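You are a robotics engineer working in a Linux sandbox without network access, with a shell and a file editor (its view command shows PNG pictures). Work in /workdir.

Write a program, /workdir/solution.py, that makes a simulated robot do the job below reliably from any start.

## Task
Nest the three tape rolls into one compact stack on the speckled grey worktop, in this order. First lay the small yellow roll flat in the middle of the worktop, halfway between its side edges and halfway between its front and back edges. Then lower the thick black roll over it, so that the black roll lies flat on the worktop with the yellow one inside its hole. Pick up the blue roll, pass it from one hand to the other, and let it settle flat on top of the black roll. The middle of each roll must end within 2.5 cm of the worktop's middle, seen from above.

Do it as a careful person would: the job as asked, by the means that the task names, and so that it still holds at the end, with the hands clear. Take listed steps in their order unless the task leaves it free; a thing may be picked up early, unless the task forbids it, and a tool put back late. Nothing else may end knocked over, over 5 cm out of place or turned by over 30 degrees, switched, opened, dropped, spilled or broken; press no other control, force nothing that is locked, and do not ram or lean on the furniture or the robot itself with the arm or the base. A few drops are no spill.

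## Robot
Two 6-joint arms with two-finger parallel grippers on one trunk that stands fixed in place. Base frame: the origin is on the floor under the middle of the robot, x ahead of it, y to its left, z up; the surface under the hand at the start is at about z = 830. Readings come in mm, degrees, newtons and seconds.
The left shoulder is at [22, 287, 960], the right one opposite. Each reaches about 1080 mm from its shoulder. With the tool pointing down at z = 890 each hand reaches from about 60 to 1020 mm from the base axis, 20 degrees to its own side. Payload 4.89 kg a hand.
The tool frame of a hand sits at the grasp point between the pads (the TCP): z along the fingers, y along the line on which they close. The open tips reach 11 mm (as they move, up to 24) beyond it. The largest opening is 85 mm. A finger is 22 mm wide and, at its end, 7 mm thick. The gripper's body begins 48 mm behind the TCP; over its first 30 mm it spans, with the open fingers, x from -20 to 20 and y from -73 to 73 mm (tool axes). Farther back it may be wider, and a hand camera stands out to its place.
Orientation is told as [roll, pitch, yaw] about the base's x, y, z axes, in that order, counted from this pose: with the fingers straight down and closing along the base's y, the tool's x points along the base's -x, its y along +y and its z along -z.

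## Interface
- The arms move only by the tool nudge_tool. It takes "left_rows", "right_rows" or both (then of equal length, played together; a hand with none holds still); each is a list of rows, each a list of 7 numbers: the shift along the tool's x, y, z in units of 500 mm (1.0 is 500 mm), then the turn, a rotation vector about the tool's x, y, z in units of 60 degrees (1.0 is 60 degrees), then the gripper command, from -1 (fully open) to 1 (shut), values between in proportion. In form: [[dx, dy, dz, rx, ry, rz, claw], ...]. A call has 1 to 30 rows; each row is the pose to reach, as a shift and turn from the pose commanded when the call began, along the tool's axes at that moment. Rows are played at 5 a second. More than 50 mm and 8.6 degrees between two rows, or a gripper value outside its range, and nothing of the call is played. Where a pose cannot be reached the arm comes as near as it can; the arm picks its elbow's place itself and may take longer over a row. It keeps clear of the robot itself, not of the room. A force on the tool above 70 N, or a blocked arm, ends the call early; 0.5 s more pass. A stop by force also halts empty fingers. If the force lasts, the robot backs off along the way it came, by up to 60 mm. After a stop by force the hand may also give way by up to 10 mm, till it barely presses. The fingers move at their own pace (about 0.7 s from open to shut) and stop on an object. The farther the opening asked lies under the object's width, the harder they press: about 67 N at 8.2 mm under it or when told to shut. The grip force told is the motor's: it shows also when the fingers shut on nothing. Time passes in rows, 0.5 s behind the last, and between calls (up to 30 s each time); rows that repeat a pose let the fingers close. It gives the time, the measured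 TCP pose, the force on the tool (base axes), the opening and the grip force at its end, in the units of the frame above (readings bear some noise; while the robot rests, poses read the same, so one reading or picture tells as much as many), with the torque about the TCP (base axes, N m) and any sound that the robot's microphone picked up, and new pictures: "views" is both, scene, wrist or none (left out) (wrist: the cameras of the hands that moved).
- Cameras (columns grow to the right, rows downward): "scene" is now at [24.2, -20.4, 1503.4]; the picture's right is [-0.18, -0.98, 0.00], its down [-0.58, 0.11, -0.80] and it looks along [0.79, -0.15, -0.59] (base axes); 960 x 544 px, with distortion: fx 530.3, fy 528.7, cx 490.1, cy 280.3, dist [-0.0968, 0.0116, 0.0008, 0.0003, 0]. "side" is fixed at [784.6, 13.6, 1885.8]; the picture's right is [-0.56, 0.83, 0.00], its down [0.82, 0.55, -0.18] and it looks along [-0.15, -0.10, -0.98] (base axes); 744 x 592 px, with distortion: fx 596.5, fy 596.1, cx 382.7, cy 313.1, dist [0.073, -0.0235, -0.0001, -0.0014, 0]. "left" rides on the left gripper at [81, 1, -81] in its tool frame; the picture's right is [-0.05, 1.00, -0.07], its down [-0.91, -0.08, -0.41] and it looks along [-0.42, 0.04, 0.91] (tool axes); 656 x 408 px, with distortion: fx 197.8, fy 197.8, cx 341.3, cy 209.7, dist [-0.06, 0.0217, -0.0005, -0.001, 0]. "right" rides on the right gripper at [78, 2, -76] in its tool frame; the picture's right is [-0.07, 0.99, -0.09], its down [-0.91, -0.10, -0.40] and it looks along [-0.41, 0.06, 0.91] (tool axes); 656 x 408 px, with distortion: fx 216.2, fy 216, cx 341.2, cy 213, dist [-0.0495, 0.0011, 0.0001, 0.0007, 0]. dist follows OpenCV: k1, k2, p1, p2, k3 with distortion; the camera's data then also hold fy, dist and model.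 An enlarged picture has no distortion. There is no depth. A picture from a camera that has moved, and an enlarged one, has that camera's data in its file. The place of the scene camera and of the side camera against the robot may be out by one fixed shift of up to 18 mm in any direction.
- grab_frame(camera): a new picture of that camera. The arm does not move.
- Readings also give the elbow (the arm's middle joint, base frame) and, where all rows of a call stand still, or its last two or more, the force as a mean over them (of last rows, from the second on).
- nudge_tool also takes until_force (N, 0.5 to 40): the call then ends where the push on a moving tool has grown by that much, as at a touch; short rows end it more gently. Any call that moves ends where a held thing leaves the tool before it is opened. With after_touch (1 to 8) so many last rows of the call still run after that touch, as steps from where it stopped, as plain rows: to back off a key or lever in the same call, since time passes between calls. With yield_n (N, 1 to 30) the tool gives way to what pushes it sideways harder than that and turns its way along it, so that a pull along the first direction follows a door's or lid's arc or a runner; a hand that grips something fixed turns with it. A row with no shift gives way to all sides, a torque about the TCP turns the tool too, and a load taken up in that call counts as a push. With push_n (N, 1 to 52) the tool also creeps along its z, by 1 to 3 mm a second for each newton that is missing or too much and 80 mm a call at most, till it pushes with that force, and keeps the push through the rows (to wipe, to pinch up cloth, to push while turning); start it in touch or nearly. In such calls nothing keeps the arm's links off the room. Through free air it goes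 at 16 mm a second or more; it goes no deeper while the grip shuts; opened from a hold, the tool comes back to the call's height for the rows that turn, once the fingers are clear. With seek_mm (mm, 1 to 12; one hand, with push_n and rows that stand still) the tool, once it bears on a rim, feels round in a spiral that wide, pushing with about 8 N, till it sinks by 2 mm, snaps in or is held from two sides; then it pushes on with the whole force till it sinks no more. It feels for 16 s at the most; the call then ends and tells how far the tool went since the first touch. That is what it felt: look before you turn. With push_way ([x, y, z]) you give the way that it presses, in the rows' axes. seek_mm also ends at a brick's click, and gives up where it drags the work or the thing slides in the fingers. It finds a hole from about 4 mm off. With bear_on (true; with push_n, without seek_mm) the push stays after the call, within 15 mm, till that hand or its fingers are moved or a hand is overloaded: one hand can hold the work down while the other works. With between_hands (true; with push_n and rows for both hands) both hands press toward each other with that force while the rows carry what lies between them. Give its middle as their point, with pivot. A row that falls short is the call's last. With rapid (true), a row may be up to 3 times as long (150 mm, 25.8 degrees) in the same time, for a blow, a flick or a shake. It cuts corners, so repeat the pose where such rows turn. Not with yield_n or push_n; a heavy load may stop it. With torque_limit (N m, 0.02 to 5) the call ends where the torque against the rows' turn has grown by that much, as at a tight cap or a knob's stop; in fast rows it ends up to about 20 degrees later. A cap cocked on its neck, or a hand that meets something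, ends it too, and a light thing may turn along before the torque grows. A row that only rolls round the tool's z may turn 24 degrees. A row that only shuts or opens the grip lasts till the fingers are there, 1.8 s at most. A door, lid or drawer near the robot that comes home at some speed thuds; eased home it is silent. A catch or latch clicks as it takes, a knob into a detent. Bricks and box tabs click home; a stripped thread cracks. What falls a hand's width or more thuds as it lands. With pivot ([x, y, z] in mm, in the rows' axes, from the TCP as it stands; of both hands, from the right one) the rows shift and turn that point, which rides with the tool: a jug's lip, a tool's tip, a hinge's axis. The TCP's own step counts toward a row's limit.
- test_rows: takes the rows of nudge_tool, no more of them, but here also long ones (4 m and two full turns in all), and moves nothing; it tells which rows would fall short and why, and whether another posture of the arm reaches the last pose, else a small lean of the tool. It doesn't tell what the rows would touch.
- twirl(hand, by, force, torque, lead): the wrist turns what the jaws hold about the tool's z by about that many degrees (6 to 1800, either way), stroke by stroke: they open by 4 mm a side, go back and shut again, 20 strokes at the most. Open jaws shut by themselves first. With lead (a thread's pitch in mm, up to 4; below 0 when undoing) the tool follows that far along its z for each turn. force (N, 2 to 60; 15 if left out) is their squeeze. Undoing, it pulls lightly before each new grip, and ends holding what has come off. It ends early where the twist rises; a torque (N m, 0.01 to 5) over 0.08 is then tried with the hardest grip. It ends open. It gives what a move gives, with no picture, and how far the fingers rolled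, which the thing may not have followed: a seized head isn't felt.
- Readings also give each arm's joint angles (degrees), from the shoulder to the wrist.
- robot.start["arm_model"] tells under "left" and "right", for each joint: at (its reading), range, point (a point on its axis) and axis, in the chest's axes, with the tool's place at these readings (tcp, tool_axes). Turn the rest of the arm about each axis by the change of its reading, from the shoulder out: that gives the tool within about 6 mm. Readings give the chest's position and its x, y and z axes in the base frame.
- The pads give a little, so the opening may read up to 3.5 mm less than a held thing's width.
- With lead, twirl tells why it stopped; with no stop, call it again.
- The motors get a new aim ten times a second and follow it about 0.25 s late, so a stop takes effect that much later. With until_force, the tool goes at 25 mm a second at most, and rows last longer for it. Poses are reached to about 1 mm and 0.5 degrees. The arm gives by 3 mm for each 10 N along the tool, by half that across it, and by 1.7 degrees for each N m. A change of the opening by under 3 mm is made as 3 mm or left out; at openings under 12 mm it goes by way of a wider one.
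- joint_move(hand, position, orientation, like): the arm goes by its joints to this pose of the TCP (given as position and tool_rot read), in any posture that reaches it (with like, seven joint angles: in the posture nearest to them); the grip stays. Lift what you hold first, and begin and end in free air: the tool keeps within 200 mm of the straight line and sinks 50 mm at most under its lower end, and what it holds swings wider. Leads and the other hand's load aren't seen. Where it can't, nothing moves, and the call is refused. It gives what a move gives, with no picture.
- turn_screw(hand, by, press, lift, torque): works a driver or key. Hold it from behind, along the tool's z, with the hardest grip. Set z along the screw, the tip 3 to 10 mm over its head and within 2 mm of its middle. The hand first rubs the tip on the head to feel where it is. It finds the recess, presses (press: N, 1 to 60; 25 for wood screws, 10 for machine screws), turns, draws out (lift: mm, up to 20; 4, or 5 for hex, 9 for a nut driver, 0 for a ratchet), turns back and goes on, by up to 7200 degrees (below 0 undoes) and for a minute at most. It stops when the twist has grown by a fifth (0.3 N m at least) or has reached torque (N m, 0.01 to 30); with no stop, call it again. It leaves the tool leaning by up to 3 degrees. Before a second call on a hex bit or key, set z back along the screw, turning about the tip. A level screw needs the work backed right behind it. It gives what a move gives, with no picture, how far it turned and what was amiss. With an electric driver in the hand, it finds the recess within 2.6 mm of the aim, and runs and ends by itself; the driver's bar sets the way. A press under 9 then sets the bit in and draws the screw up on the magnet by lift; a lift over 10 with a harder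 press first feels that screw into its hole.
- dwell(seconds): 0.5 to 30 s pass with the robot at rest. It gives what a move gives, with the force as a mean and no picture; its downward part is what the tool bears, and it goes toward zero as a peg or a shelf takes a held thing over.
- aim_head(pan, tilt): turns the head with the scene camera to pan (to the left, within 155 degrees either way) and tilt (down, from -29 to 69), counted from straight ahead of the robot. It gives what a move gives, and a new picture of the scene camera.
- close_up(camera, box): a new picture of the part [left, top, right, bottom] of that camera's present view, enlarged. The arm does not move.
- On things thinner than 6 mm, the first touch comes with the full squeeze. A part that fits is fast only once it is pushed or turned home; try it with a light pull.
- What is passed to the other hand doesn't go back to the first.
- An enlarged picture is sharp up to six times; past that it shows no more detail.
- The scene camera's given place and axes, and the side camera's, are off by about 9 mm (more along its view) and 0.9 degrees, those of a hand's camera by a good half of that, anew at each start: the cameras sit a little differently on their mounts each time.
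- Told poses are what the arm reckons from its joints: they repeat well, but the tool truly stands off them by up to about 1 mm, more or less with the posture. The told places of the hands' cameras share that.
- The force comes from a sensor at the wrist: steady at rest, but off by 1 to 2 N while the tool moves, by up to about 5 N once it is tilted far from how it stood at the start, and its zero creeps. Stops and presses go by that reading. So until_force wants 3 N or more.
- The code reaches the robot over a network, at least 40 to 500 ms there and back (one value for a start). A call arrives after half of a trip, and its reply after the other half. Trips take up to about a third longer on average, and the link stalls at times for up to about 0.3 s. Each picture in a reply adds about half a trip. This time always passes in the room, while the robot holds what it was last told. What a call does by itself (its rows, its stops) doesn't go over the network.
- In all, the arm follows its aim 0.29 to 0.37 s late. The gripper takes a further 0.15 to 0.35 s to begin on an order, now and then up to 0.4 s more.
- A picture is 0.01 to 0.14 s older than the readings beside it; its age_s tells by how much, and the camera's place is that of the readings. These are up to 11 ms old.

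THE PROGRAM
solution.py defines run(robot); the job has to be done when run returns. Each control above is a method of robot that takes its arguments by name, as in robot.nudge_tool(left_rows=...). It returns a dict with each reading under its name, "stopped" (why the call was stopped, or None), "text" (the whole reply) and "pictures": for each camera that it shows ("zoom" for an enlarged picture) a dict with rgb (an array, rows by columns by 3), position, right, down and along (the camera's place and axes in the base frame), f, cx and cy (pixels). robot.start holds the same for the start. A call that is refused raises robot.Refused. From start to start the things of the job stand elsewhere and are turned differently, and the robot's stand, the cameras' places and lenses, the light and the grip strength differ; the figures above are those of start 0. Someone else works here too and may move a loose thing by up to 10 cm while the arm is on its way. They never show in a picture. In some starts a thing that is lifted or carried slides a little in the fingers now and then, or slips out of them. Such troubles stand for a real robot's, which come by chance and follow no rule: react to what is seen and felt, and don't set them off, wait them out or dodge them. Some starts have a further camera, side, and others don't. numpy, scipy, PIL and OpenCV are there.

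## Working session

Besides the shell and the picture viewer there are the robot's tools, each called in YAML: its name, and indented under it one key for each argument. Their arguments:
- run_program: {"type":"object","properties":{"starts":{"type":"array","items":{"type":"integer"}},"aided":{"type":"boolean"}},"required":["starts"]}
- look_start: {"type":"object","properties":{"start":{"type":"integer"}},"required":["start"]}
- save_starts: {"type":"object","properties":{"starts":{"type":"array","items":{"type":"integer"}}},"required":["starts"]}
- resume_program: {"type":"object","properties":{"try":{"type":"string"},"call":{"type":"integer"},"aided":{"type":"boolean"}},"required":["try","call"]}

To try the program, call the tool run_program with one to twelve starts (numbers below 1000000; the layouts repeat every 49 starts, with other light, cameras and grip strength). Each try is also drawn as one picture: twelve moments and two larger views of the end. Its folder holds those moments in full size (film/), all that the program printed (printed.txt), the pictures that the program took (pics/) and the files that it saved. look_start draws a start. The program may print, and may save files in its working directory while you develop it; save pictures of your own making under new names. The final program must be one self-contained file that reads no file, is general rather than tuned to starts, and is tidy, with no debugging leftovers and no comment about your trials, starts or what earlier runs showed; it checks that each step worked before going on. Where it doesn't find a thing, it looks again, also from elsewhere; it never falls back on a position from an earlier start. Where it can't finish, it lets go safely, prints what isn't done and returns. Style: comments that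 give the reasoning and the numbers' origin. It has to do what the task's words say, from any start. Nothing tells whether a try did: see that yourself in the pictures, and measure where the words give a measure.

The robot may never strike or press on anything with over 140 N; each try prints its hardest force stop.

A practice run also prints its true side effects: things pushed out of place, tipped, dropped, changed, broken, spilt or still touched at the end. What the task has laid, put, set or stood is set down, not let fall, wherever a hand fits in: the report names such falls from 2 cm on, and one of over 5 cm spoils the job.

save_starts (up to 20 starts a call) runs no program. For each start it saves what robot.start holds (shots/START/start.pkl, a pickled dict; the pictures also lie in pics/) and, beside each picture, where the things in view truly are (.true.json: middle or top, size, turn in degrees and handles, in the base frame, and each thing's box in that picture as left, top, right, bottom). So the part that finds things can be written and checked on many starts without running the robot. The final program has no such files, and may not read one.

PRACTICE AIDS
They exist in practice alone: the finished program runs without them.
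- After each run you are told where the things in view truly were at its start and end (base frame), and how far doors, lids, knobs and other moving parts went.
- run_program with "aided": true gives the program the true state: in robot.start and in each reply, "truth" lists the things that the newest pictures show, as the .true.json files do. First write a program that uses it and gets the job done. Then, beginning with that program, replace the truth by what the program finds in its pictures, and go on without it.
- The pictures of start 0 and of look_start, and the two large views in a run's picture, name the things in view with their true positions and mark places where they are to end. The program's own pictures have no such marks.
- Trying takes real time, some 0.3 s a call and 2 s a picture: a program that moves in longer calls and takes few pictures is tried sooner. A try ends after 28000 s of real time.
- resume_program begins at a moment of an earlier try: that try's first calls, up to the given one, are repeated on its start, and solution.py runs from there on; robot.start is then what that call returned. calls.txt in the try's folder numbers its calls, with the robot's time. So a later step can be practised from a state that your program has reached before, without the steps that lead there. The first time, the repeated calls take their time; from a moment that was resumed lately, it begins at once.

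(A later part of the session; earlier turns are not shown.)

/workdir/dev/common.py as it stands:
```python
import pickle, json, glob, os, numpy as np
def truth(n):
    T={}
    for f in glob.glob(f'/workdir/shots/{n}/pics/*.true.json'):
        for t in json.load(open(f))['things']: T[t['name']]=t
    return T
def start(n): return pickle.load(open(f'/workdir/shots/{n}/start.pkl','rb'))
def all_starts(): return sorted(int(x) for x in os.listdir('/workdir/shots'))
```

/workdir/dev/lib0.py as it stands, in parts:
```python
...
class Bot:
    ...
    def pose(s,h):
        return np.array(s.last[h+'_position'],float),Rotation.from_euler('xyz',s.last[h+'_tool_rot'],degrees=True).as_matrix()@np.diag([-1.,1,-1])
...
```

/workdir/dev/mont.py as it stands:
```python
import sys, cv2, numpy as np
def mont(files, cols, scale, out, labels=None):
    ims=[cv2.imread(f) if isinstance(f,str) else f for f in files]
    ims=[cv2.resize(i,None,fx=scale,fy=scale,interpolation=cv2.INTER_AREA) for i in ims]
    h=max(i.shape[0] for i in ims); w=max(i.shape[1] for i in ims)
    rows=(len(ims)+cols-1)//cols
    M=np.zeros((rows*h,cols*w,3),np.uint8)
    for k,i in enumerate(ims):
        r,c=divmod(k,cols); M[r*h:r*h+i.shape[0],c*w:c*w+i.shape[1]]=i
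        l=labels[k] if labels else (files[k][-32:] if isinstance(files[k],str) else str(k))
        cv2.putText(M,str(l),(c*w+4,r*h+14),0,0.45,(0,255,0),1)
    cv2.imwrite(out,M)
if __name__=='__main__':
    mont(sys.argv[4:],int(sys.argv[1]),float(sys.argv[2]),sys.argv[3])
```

View /workdir/dev/m1.jpg

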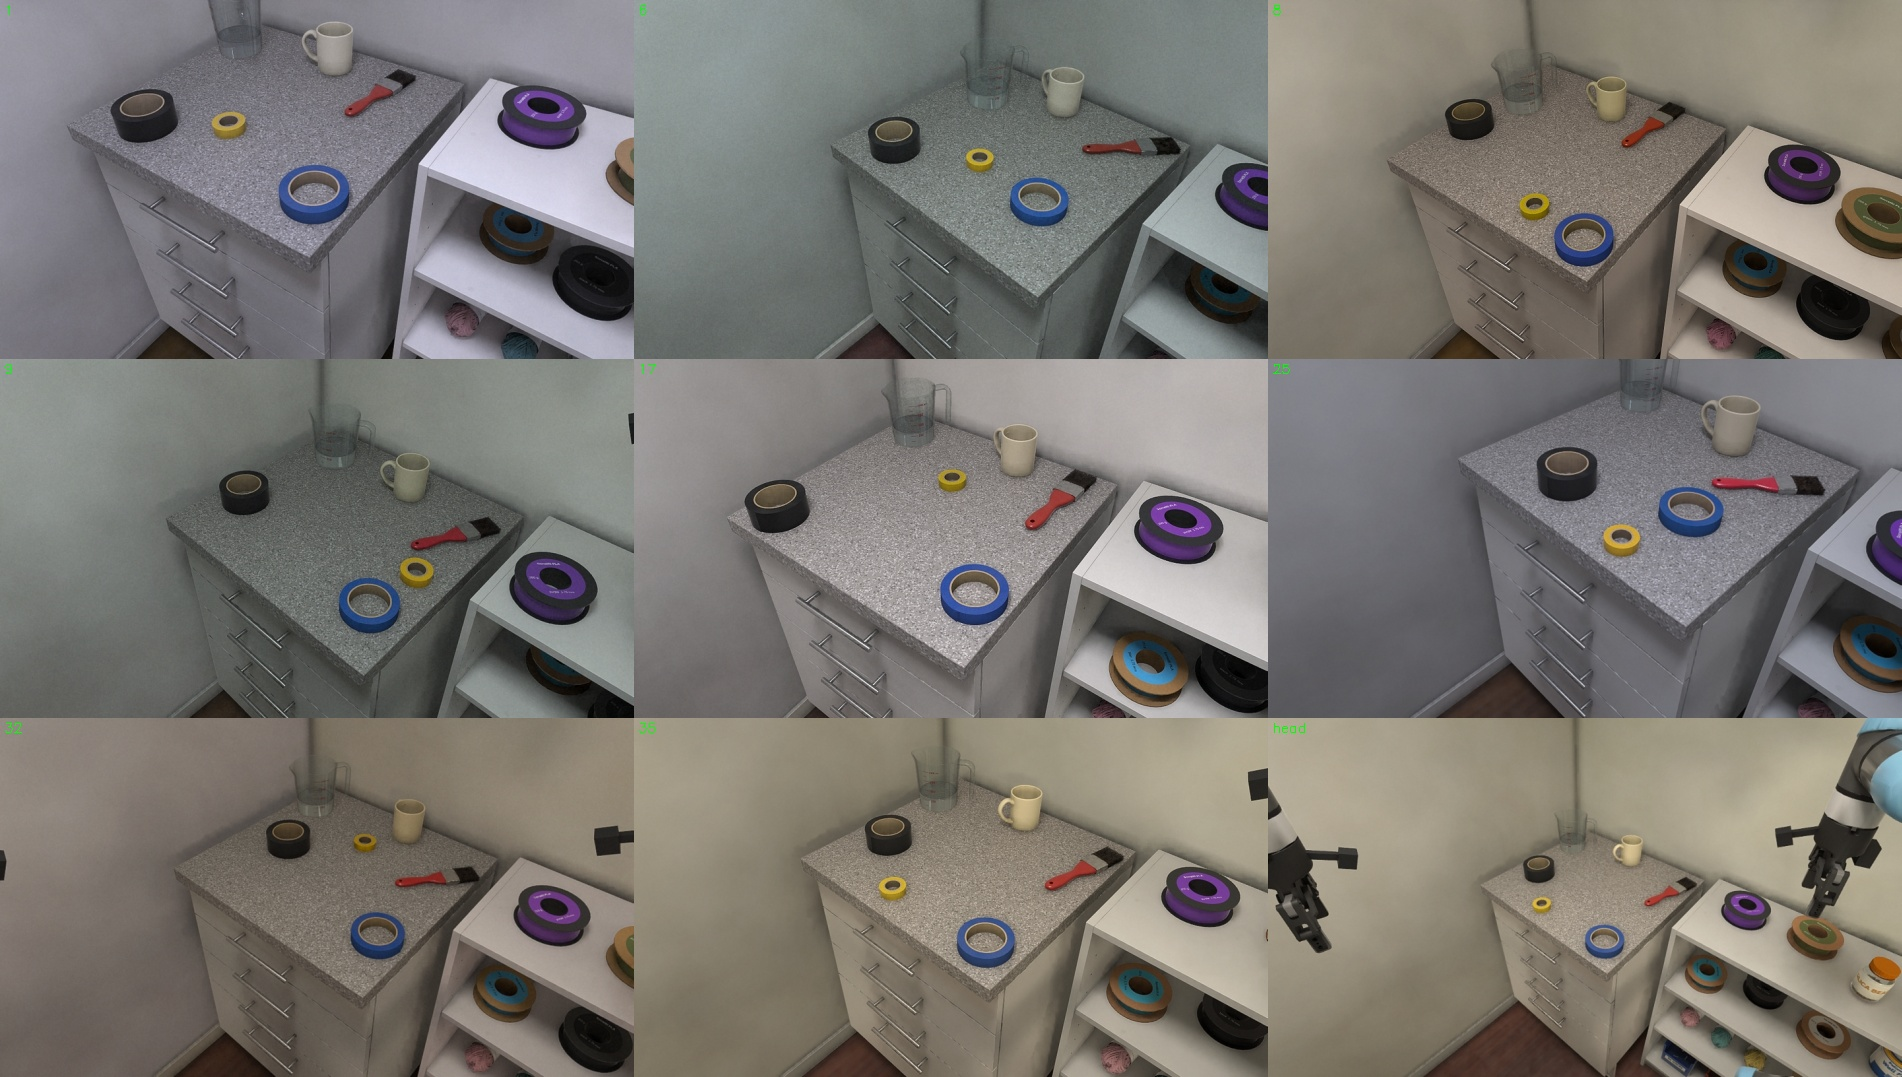

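```bash
mkdir -p /workdir/dev/src; cd /workdir/dev; cat > src/10_base.py <<'E'
import copy
import itertools

import cv2
import numpy as np
from scipy import ndimage
from scipy.optimize import least_squares
from scipy.spatial import cKDTree
from scipy.spatial.transform import Rotation

HANDS = ("left", "right")
# The sign of a heading that points from that arm toward the robot's middle.
INWARD = {"left": -1.0, "right": 1.0}
UP = np.array([0.0, 0.0, 1.0])


class Setback(Exception):
    """A step did not work out; the job looks again and goes on from what it sees."""


def other(hand):
    return "left" if hand == "right" else "right"


# ------------------------------------------------------------------ geometry

def unit(v):
    return v / np.maximum(np.linalg.norm(v, axis=-1, keepdims=True), 1e-9)


def turn(vector):
    """The rotation matrix of a rotation vector (radians)."""
    return cv2.Rodrigues(np.asarray(vector, float))[0]


def turn_vector(matrix):
    return Rotation.from_matrix(matrix).as_rotvec()


def turn_onto(a, b):
    """The smallest rotation that takes the unit vector a to the unit vector b."""
    axis = np.cross(a, b)
    return turn(unit(axis) * np.arctan2(np.linalg.norm(axis), a @ b))


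def wrap(degrees):
    return (degrees + 180.0) % 360.0 - 180.0


def bearing(v):
    return float(np.degrees(np.arctan2(v[1], v[0])))


def toward(degrees):
    """The level unit vector(s) with that bearing."""
    a = np.radians(degrees)
    return np.stack([np.cos(a), np.sin(a), np.zeros_like(a)], -1)


def apart(a, b):
    """Distance as seen from above."""
    return float(np.linalg.norm(a[:2] - b[:2]))


def at_height(point, z):
    return np.array([point[0], point[1], z], float)


# Fingers straight down, the camera (on the tool's +x) on the side of the base's +x.
FINGERS_DOWN = np.diag([1.0, -1.0, -1.0])


def attitude(heading, lean, bank=0.0):
    """Tool axes with the camera toward `heading` and the fingers tipped that way by
    `lean`. Without bank the jaws close along a level line, so the pads stay upright."""
    angles = [heading, -lean, bank]
    return Rotation.from_euler("ZYX", angles, degrees=True).as_matrix() @ FINGERS_DOWN


class Pose:
    """A place and axes (columns) in the base frame."""

    def __init__(self, place, axes):
        self.place, self.axes = np.array(place, float), np.array(axes, float)

    def __matmul__(self, inner):
        return Pose(self.carry(inner.place), self.axes @ inner.axes)

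    def inverse(self):
        return Pose(-self.axes.T @ self.place, self.axes.T)

    def carry(self, points):
        return np.asarray(points) @ self.axes.T + self.place

    def shifted(self, shift):
        return Pose(self.place + shift, self.axes)

    def angles(self):
        """Heading, lean and bank, as attitude() takes them."""
        angles = Rotation.from_matrix(self.axes @ FINGERS_DOWN).as_euler("ZYX", degrees=True)
        return angles * [1, -1, 1]


def tool_pose(readings, hand):
    turned = Rotation.from_euler("xyz", readings[hand + "_tool_rot"], degrees=True)
    return Pose(readings[hand + "_position"], turned.as_matrix() @ np.diag([-1.0, 1.0, -1.0]))


# ------------------------------------------------------------------- cameras

class View:
    """One picture with its camera. All measuring is done on enlarged pictures, which
    have no distortion; that of a plain picture only serves to aim the enlargement."""

    def __init__(self, camera, picture):
        self.camera = camera
        self.rgb = picture["rgb"]
        self.size = np.array(self.rgb.shape[1::-1])
        axes = np.column_stack([picture["right"], picture["down"], picture["along"]])
        self.told = Pose(picture["position"], Rotation.from_matrix(axes).as_matrix())
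        self.pose = self.told
        self.focal = np.array([picture["f"], picture.get("fy") or picture["f"]])
        # The data count from the picture's corner, OpenCV from the first pixel's middle.
        self.middle = np.array([picture["cx"], picture["cy"]]) - 0.5
        self.radial = (0.0, 0.0) if picture.get("dist") is None else picture["dist"][:2]
        # 1 where the room shows, 0 where the robot itself may be in the way.
        self.open = np.ones(self.rgb.shape[:2], np.uint8)

    def corrected(self, error):
        """This view with the camera's mounting error (3 in mm, 3 in radians) applied."""
        view = copy.copy(self)
        view.pose = self.told @ Pose(error[:3], turn(error[3:]))
        return view

    def project(self, points):
        local = (np.asarray(points) - self.pose.place) @ self.pose.axes
        xy = local[..., :2] / np.maximum(local[..., 2:], 1.0)
        # The lens polynomial holds only inside the picture, so it is not followed beyond.
        r2 = np.minimum((xy ** 2).sum(-1, keepdims=True), 3.0)
        return xy * (1 + r2 * (self.radial[0] + r2 * self.radial[1])) * self.focal + self.middle

    def rays(self, pixels):
        xy = (np.asarray(pixels, float) - self.middle) / self.focal
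        return np.concatenate([xy, np.ones_like(xy[..., :1])], -1) @ self.pose.axes.T

    def on_level(self, pixels, z):
        rays = self.rays(pixels)
        return self.pose.place + rays * (z - self.pose.place[2]) / rays[..., 2:]

    def pixel_size(self, point):
        """Millimetres that one pixel spans at that point."""
        return float((point - self.pose.place) @ self.pose.axes[:, 2] / self.focal[0])

    def outline(self, points):
        """The convex outline of a body in the picture, or None if it is behind the lens."""
        points = points[(points - self.pose.place) @ self.pose.axes[:, 2] > 3.0]
        if len(points) < 3:
            return None
        return cv2.convexHull(np.clip(self.project(points), -3e4, 3e4).round().astype(np.int32))

    def without(self, bodies):
        """This view with the given convex bodies (point sets) ruled out."""
        view = copy.copy(self)
        view.open = self.open.copy()
        for outline in map(self.outline, bodies):
            if outline is not None:
                cv2.fillConvexPoly(view.open, outline, 0)
        return view

    def sees(self, pixels):
        return sample(self.open.astype(np.float32), pixels, cv2.BORDER_CONSTANT) > 0.99

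    def log_grey(self):
        return np.log(self.rgb.astype(np.float32).mean(2) + 10.0)


def sample(image, pixels, border=cv2.BORDER_REPLICATE):
    """The image's values at an array (1 or 2 dimensions) of pixel positions."""
    grid = np.clip(pixels, -3e4, 3e4).astype(np.float32).reshape(-1, pixels.shape[-2], 2)
    values = cv2.remap(image, grid, None, cv2.INTER_LINEAR, borderMode=border)
    return values.reshape(pixels.shape[:-1] + image.shape[2:])


def blur(image, sigma):
    return cv2.GaussianBlur(image, (0, 0), sigma)


def peak_offset(before, peak, after):
    """Where the parabola through three evenly spaced values has its top."""
    return np.clip(0.5 * (before - after) / np.minimum(before - 2 * peak + after, -1e-9), -1, 1)


E
cat > src/20_worktop.py <<'E'
# ------------------------------------------------- calibration on the speckle

class Chart:
    """A square, level grid onto which pictures are drawn as if seen from above."""

    def __init__(self, middle, half_width, cell):
        steps = np.arange(-half_width, half_width, cell)
        x, y = np.meshgrid(steps, steps)
        self.points = np.stack([x, y, np.zeros_like(x)], -1) + middle
        self.cell = cell

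    def place(self, cells):
        """The base-frame points of (column, row) positions."""
        cells = np.asarray(cells, float)
        return self.points[0, 0] + np.concatenate([cells * self.cell, 0 * cells[..., :1]], -1)

    def speckle(self, view):
        """The view's fine pattern on this grid, and where the view covers it. The grains
        are 2 to 3 mm wide; the clip keeps an object's edge from outweighing them."""
        pixels = view.project(self.points)
        grey = sample(view.log_grey(), pixels)
        pattern = blur(grey, 1.0 / self.cell) - blur(grey, 3.5 / self.cell)
        return np.clip(pattern, -0.1, 0.1), view.sees(pixels)


def speckled_region(view):
    """Outline (pixels) of the largest finely patterned region. The median over a window
    ignores lone edges, so walls, shelves and their outlines all count as smooth."""
    grey = view.log_grey()
    grain = np.abs(blur(grey, 0.8) - blur(grey, 2.0))
    grain = cv2.medianBlur(np.clip(grain * 4000, 0, 255).astype(np.uint8), 21) * view.open
    _, mask = cv2.threshold(grain, 0, 1, cv2.THRESH_OTSU)
    mask = cv2.morphologyEx(mask, cv2.MORPH_OPEN,
                            cv2.getStructuringElement(cv2.MORPH_ELLIPSE, (19, 19)))
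    outlines, _ = cv2.findContours(mask, cv2.RETR_EXTERNAL, cv2.CHAIN_APPROX_SIMPLE)
    largest = max(outlines, key=cv2.contourArea, default=None)
    if largest is None or cv2.contourArea(largest) < 0.03 * mask.size:
        return None
    return cv2.convexHull(largest)[:, 0].astype(float)


def match_speckle(view, overview, z, slack, stride=35.0):
    """Pixels of a hand's view and of the head's overview that show the same spots of the
    worktop, which is taken to be at height z. `slack` (mm) is how far to search."""
    chart = Chart(at_height(view.pose.place, z), 260.0 + slack, 1.25)
    near, covered = chart.speckle(view)
    far, _ = chart.speckle(overview)
    half, search = 20, int(slack / chart.cell)
    edge = half + search
    spots = range(edge, len(near) - edge, int(stride / chart.cell))
    pairs = []
    for row, col in itertools.product(spots, spots):
        patch = np.s_[row - half:row + half + 1, col - half:col + half + 1]
        if not covered[patch].all() or near[patch].std() < 0.004:
            continue
        window = far[row - edge:row + edge + 1, col - edge:col + edge + 1]
        score = cv2.matchTemplate(window, near[patch], cv2.TM_CCOEFF_NORMED)
        r, c = np.unravel_index(score.argmax(), score.shape)
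        # A 50 mm patch holds some 200 grains: chance correlations stay under 0.3.
        if score[r, c] > 0.5 and 0 < r < 2 * search and 0 < c < 2 * search:
            pairs.append([col, row, col + c - search + peak_offset(*score[r, c - 1:c + 2]),
                          row + r - search + peak_offset(*score[r - 1:r + 2, c])])
    if len(pairs) < 6:
        return np.zeros((0, 2)), np.zeros((0, 2))
    pairs = np.array(pairs)
    # Spots of one plane agree on one homography; those on things that stand on it do not.
    _, agree = cv2.findHomography(pairs[:, :2], pairs[:, 2:], cv2.RANSAC, 0.8)
    pairs = pairs[agree.ravel() > 0]
    return view.project(chart.place(pairs[:, :2])), overview.project(chart.place(pairs[:, 2:]))


class Calibration:
    """The cameras' mounting errors and the worktop's height. The arms' poses are good to
    a millimetre, so views of the same grains from several poses give all of these away."""

    # Expected errors in mm and radians, from the robot's description.
    SPREAD = {"scene": np.repeat([10.0, 0.016], 3), "left": np.repeat([5.0, 0.009], 3),
              "right": np.repeat([5.0, 0.009], 3)}
    POSE_SPREAD = np.repeat([0.4, 0.001], 3)
    MATCH_SPREAD = 0.3

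    def __init__(self, overview):
        self.overview = overview
        self.errors = {camera: np.zeros(6) for camera in self.SPREAD}
        self.z = None
        self.matches = []

    def apply(self, view):
        return view.corrected(self.errors[view.camera])

    def count(self, camera):
        return sum(view.camera == camera for view, _, _ in self.matches)

    def add(self, view):
        """Take in one more view from a hand; tells whether it showed enough worktop."""
        def matched(z, slack, stride=35.0):
            return match_speckle(self.apply(view), self.apply(self.overview), z, slack, stride)

        z = self.z
        if z is None:
            # The patterns only match at about the right scale, that is, the right height.
            heights = view.pose.place[2] - np.geomspace(200.0, 650.0, 26)
            z = max(heights, key=lambda height: len(matched(height, 90.0, 50.0)[0]))
        near, far = matched(z, 90.0 if self.z is None else 25.0)
        if len(near) < 12:
            return False
        self.z = z
        self.matches.append((view, near, far))
        self.solve()
        # With the charts now laid exactly over each other, more spots match, and better.
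        near, far = matched(self.z, 5.0, 25.0)
        if len(near) >= 12:
            self.matches[-1] = (view, near, far)
            self.solve()
        return True

    def solve(self):
        """Least squares over z, the mounting errors and a small error of each arm pose,
        the errors counted in their expected spreads."""
        def errors_of(x):
            return {camera: x[1 + 6 * i:7 + 6 * i] * spread
                    for i, (camera, spread) in enumerate(self.SPREAD.items())}

        def misfit(x):
            errors, z = errors_of(x), self.z + x[0]
            overview = self.overview.corrected(errors["scene"])
            parts = [x[1:]]
            for (view, near, far), wobble in zip(self.matches, x[19:].reshape(-1, 6)):
                view = view.corrected(errors[view.camera] + wobble * self.POSE_SPREAD)
                gap = view.on_level(near, z) - overview.on_level(far, z)
                parts.append(gap[:, :2].ravel() / self.MATCH_SPREAD)
            return np.concatenate(parts)

        x = least_squares(misfit, np.zeros(19 + 6 * len(self.matches)), method="lm").x
        self.errors, self.z = errors_of(x), self.z + x[0]


E
cat > ld.py <<'E'
import glob,pickle,time
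from mont import mont
from common import truth
exec(compile(''.join(open(f).read() for f in sorted(glob.glob('/workdir/dev/src/*.py'))),'sol','exec'))
np.set_printoptions(precision=1,suppress=True,linewidth=170)
E
cat > t2.py <<'E'
from ld import *
ims=[]
for n in [1,6,8,9,17,25,32,35]:
    S=pickle.load(open(f'../runs/005_start{n}/S.pkl','rb'))
    V=lambda tag:[View(s['cam'],s['pic']) for s in S if s['tag']==tag]
    w=V('wide')[0]; o=speckled_region(w); im=w.rgb[...,::-1].copy(); cv2.polylines(im,[o.astype(int)],True,(0,255,0),2); ims.append(im)
    C=Calibration(V('table')[0]); t=time.time(); zs=[]
    for v in V('calz'):
        C.add(v); zs.append(C.z)
    W=truth(n)['hobby chest worktop']
    print(n,W['top'][2],np.array(zs),[len(m[1]) for m in C.matches],round(time.time()-t,1))
    print('   ',*[np.r_[e[:3],np.degrees(e[3:])] for e in C.errors.values()])
    ov=C.apply(C.overview); G=[C.apply(v).on_level(a,C.z)-ov.on_level(b,C.z) for v,a,b in C.matches]
    print('    mean',np.array([np.linalg.norm(g.mean(0)) for g in G]),'std',*[round(float(np.linalg.norm(g.std(0))),2) for g in G])
    pickle.dump((C.errors,C.z),open(f'cal{n}.pkl','wb'))
mont(ims,4,.4,'m1.jpg')
E
python3 t2.py
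```

```text
1 928.0 [937.1 931.7 926.  929.2 928.9 928.9 928.8 927.3 927.  927. ] [167, 150, 207, 98, 162, 141, 160, 175, 98, 168] 6.8
    [ 1.4 -7.4 -6.5 -0.6 -0.6  0.5] [-0.4  4.7  2.  -0.  -0.8 -0.1] [-5.  -0.2  3.7  0.  -0.2 -0.2]
    mean [0.2 0.3 0.6 0.7 0.5 0.  0.2 0.3 0.1 0.1] std 0.27 0.21 0.3 0.14 0.24 0.36 0.2 0.22 0.1 0.19
6 856.0 [854.3 855.5 852.6 855.4 855.4 855.4 855.4 855.2 855.7 855.7] [137, 154, 187, 81, 136, 179, 159, 164, 87, 162] 6.7
    [  5.4 -15.6   6.    0.3  -0.   -0. ] [ 0.6  1.7 -0.4 -0.5 -0.5 -0.3] [ 2.   2.9 -0.1 -0.  -0.2  0.1]
    mean [0.8 0.9 0.3 0.5 0.5 0.5 0.2 0.  0.2 0.5] std 0.3 0.47 0.23 0.32 0.2 0.2 0.26 0.21 0.16 0.23
8 819.0 [837.8 826.4 818.3 819.4 819.4 819.2 819.4 819.1 819.4 819.4] [173, 122, 157, 79, 106, 150, 141, 182, 99, 130] 6.2
    [-7.2  8.9  0.  -0.2 -1.1  0.2] [-6.   2.2 -4.8 -0.2  0.5  0.1] [ 0.3 -1.6  6.7 -0.1 -0.4  0.2]
    mean [0.1 0.5 0.3 0.2 0.3 0.8 1.6 0.2 0.6 0.8] std 0.22 0.2 0.23 0.13 0.22 0.35 0.47 0.25 0.22 0.23
9 826.0 [846.7 831.4 825.1 825.6 825.6 825.5 825.6 825.  825.3 825.2] [194, 151, 175, 104, 147, 185, 110, 115, 85, 123] 6.5
    [-0.2  2.   0.2 -0.6  0.5  0.2] [-5.   4.1  2.3 -0.5  0.1  0.2] [ 3.2 -3.9  6.6 -0.2  0.6  0.3]
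    mean [0.5 0.2 0.1 0.3 0.3 0.5 0.3 0.3 0.4 0.4] std 0.27 0.26 0.23 0.2 0.16 0.25 0.25 0.25 0.12 0.14
17 882.0 [888.4 875.7 879.4 882.1 882.1 881.9 882.  881.8 881.8 881.7] [224, 169, 194, 115, 172, 211, 192, 207, 129, 202] 6.7
    [ 9.  -0.9  2.7  0.2 -0.4 -0.1] [-4.2 -4.   5.1 -0.2  0.1  0.3] [ 4.7  3.1 -8.3  0.1 -0.1  0.1]
    mean [0.2 0.8 0.2 0.4 1.  0.4 0.3 0.4 0.4 0.3] std 0.29 0.24 0.23 0.14 0.18 0.3 0.24 0.23 0.11 0.16
25 909.0 [921.7 916.8 910.4 909.8 909.7 909.7 909.7 909.7 910.1 910.1] [131, 137, 175, 85, 151, 165, 154, 158, 70, 125] 6.5
    [-4.4  2.6 13.9 -0.8  0.6 -0.5] [-5.3 -1.7 -1.3 -0.1 -0.1 -0.4] [ 3.6 -1.8  5.9  0.2  0.2  0.1]
    mean [0.3 0.8 0.3 0.1 0.3 0.2 0.4 0.2 0.4 0.3] std 0.3 0.3 0.2 0.2 0.16 0.25 0.28 0.27 0.12 0.12
32 823.0 [839.6 824.1 820.3 822.8 822.8 822.6 822.7 822.1 822.1 822. ] [169, 149, 196, 106, 121, 185, 154, 161, 101, 137] 6.3
    [  5.9  -2.4 -19.4  -0.3   0.   -0.6] [ 3.8 -1.8 -8.1 -0.1  0.2  1. ] [ 1.9 -1.2  3.5  0.5 -0.4 -0.5]
    mean [0.4 0.2 0.3 0.3 0.5 0.2 0.7 0.1 0.1 0.6] std 0.2 0.3 0.25 0.12 0.18 0.23 0.3 0.23 0.12 0.23
35 823.0 [847.3 831.6 820.8 822.2 822.2 822.2 822.2 821.9 822.3 822.3] [159, 114, 139, 90, 106, 175, 133, 158, 103, 129] 6.2
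    [  0.5  17.9 -11.5   0.1   0.7   0.3] [-3.2 -1.8  9.   0.1  0.  -0.3] [-5.1 -1.9  8.  -0.1 -0.1  0.2]
    mean [0.2 0.5 0.3 0.4 0.5 0.8 0.6 0.3 0.3 0.3] std 0.27 0.16 0.14 0.15 0.14 0.22 0.25 0.28 0.21 0.2
```

View /workdir/dev/m1.jpg

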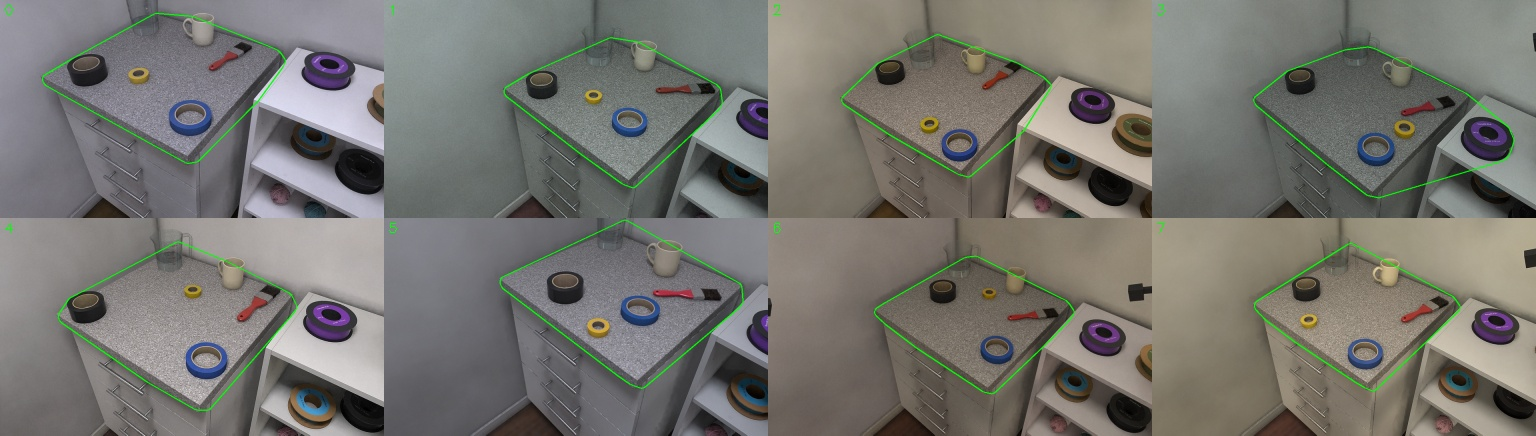

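```bash
cd /workdir/dev; cat > t3.py <<'E'
from ld import *
ims=[]
for n in [1,8,9,32]:
    S=pickle.load(open(f'../runs/005_start{n}/S.pkl','rb')); E,z=pickle.load(open(f'cal{n}.pkl','rb'))
    V=lambda tag:[View(s['cam'],s['pic']).corrected(E[s['cam']]) for s in S if s['tag']==tag]
    W=truth(n)['hobby chest worktop']
    ch=Chart(at_height(W['top'],z),480,1.25); ov=V('table')[0]
    a,_=ch.speckle(ov); best=np.zeros_like(a)
    for v in V('calz'):
        b,ok=ch.speckle(v); s=5
        ncc=blur(a*b*ok,s)/np.sqrt(blur(a*a,s)*blur(b*b,s)+1e-10)
        best=np.maximum(best,ncc)
    rgb=sample(ov.rgb,ov.project(ch.points))[...,::-1]
    g=cv2.medianBlur(np.clip(abs(a)*6000,0,255).astype(np.uint8),13)
    ims+=[rgb,cv2.applyColorMap((best*255).astype(np.uint8),cv2.COLORMAP_JET),cv2.applyColorMap(g,cv2.COLORMAP_JET)]
mont(ims[0::3]+ims[1::3]+ims[2::3],4,.5,'m1.jpg')
E
python3 t3.py
```

```text
(no output)
```

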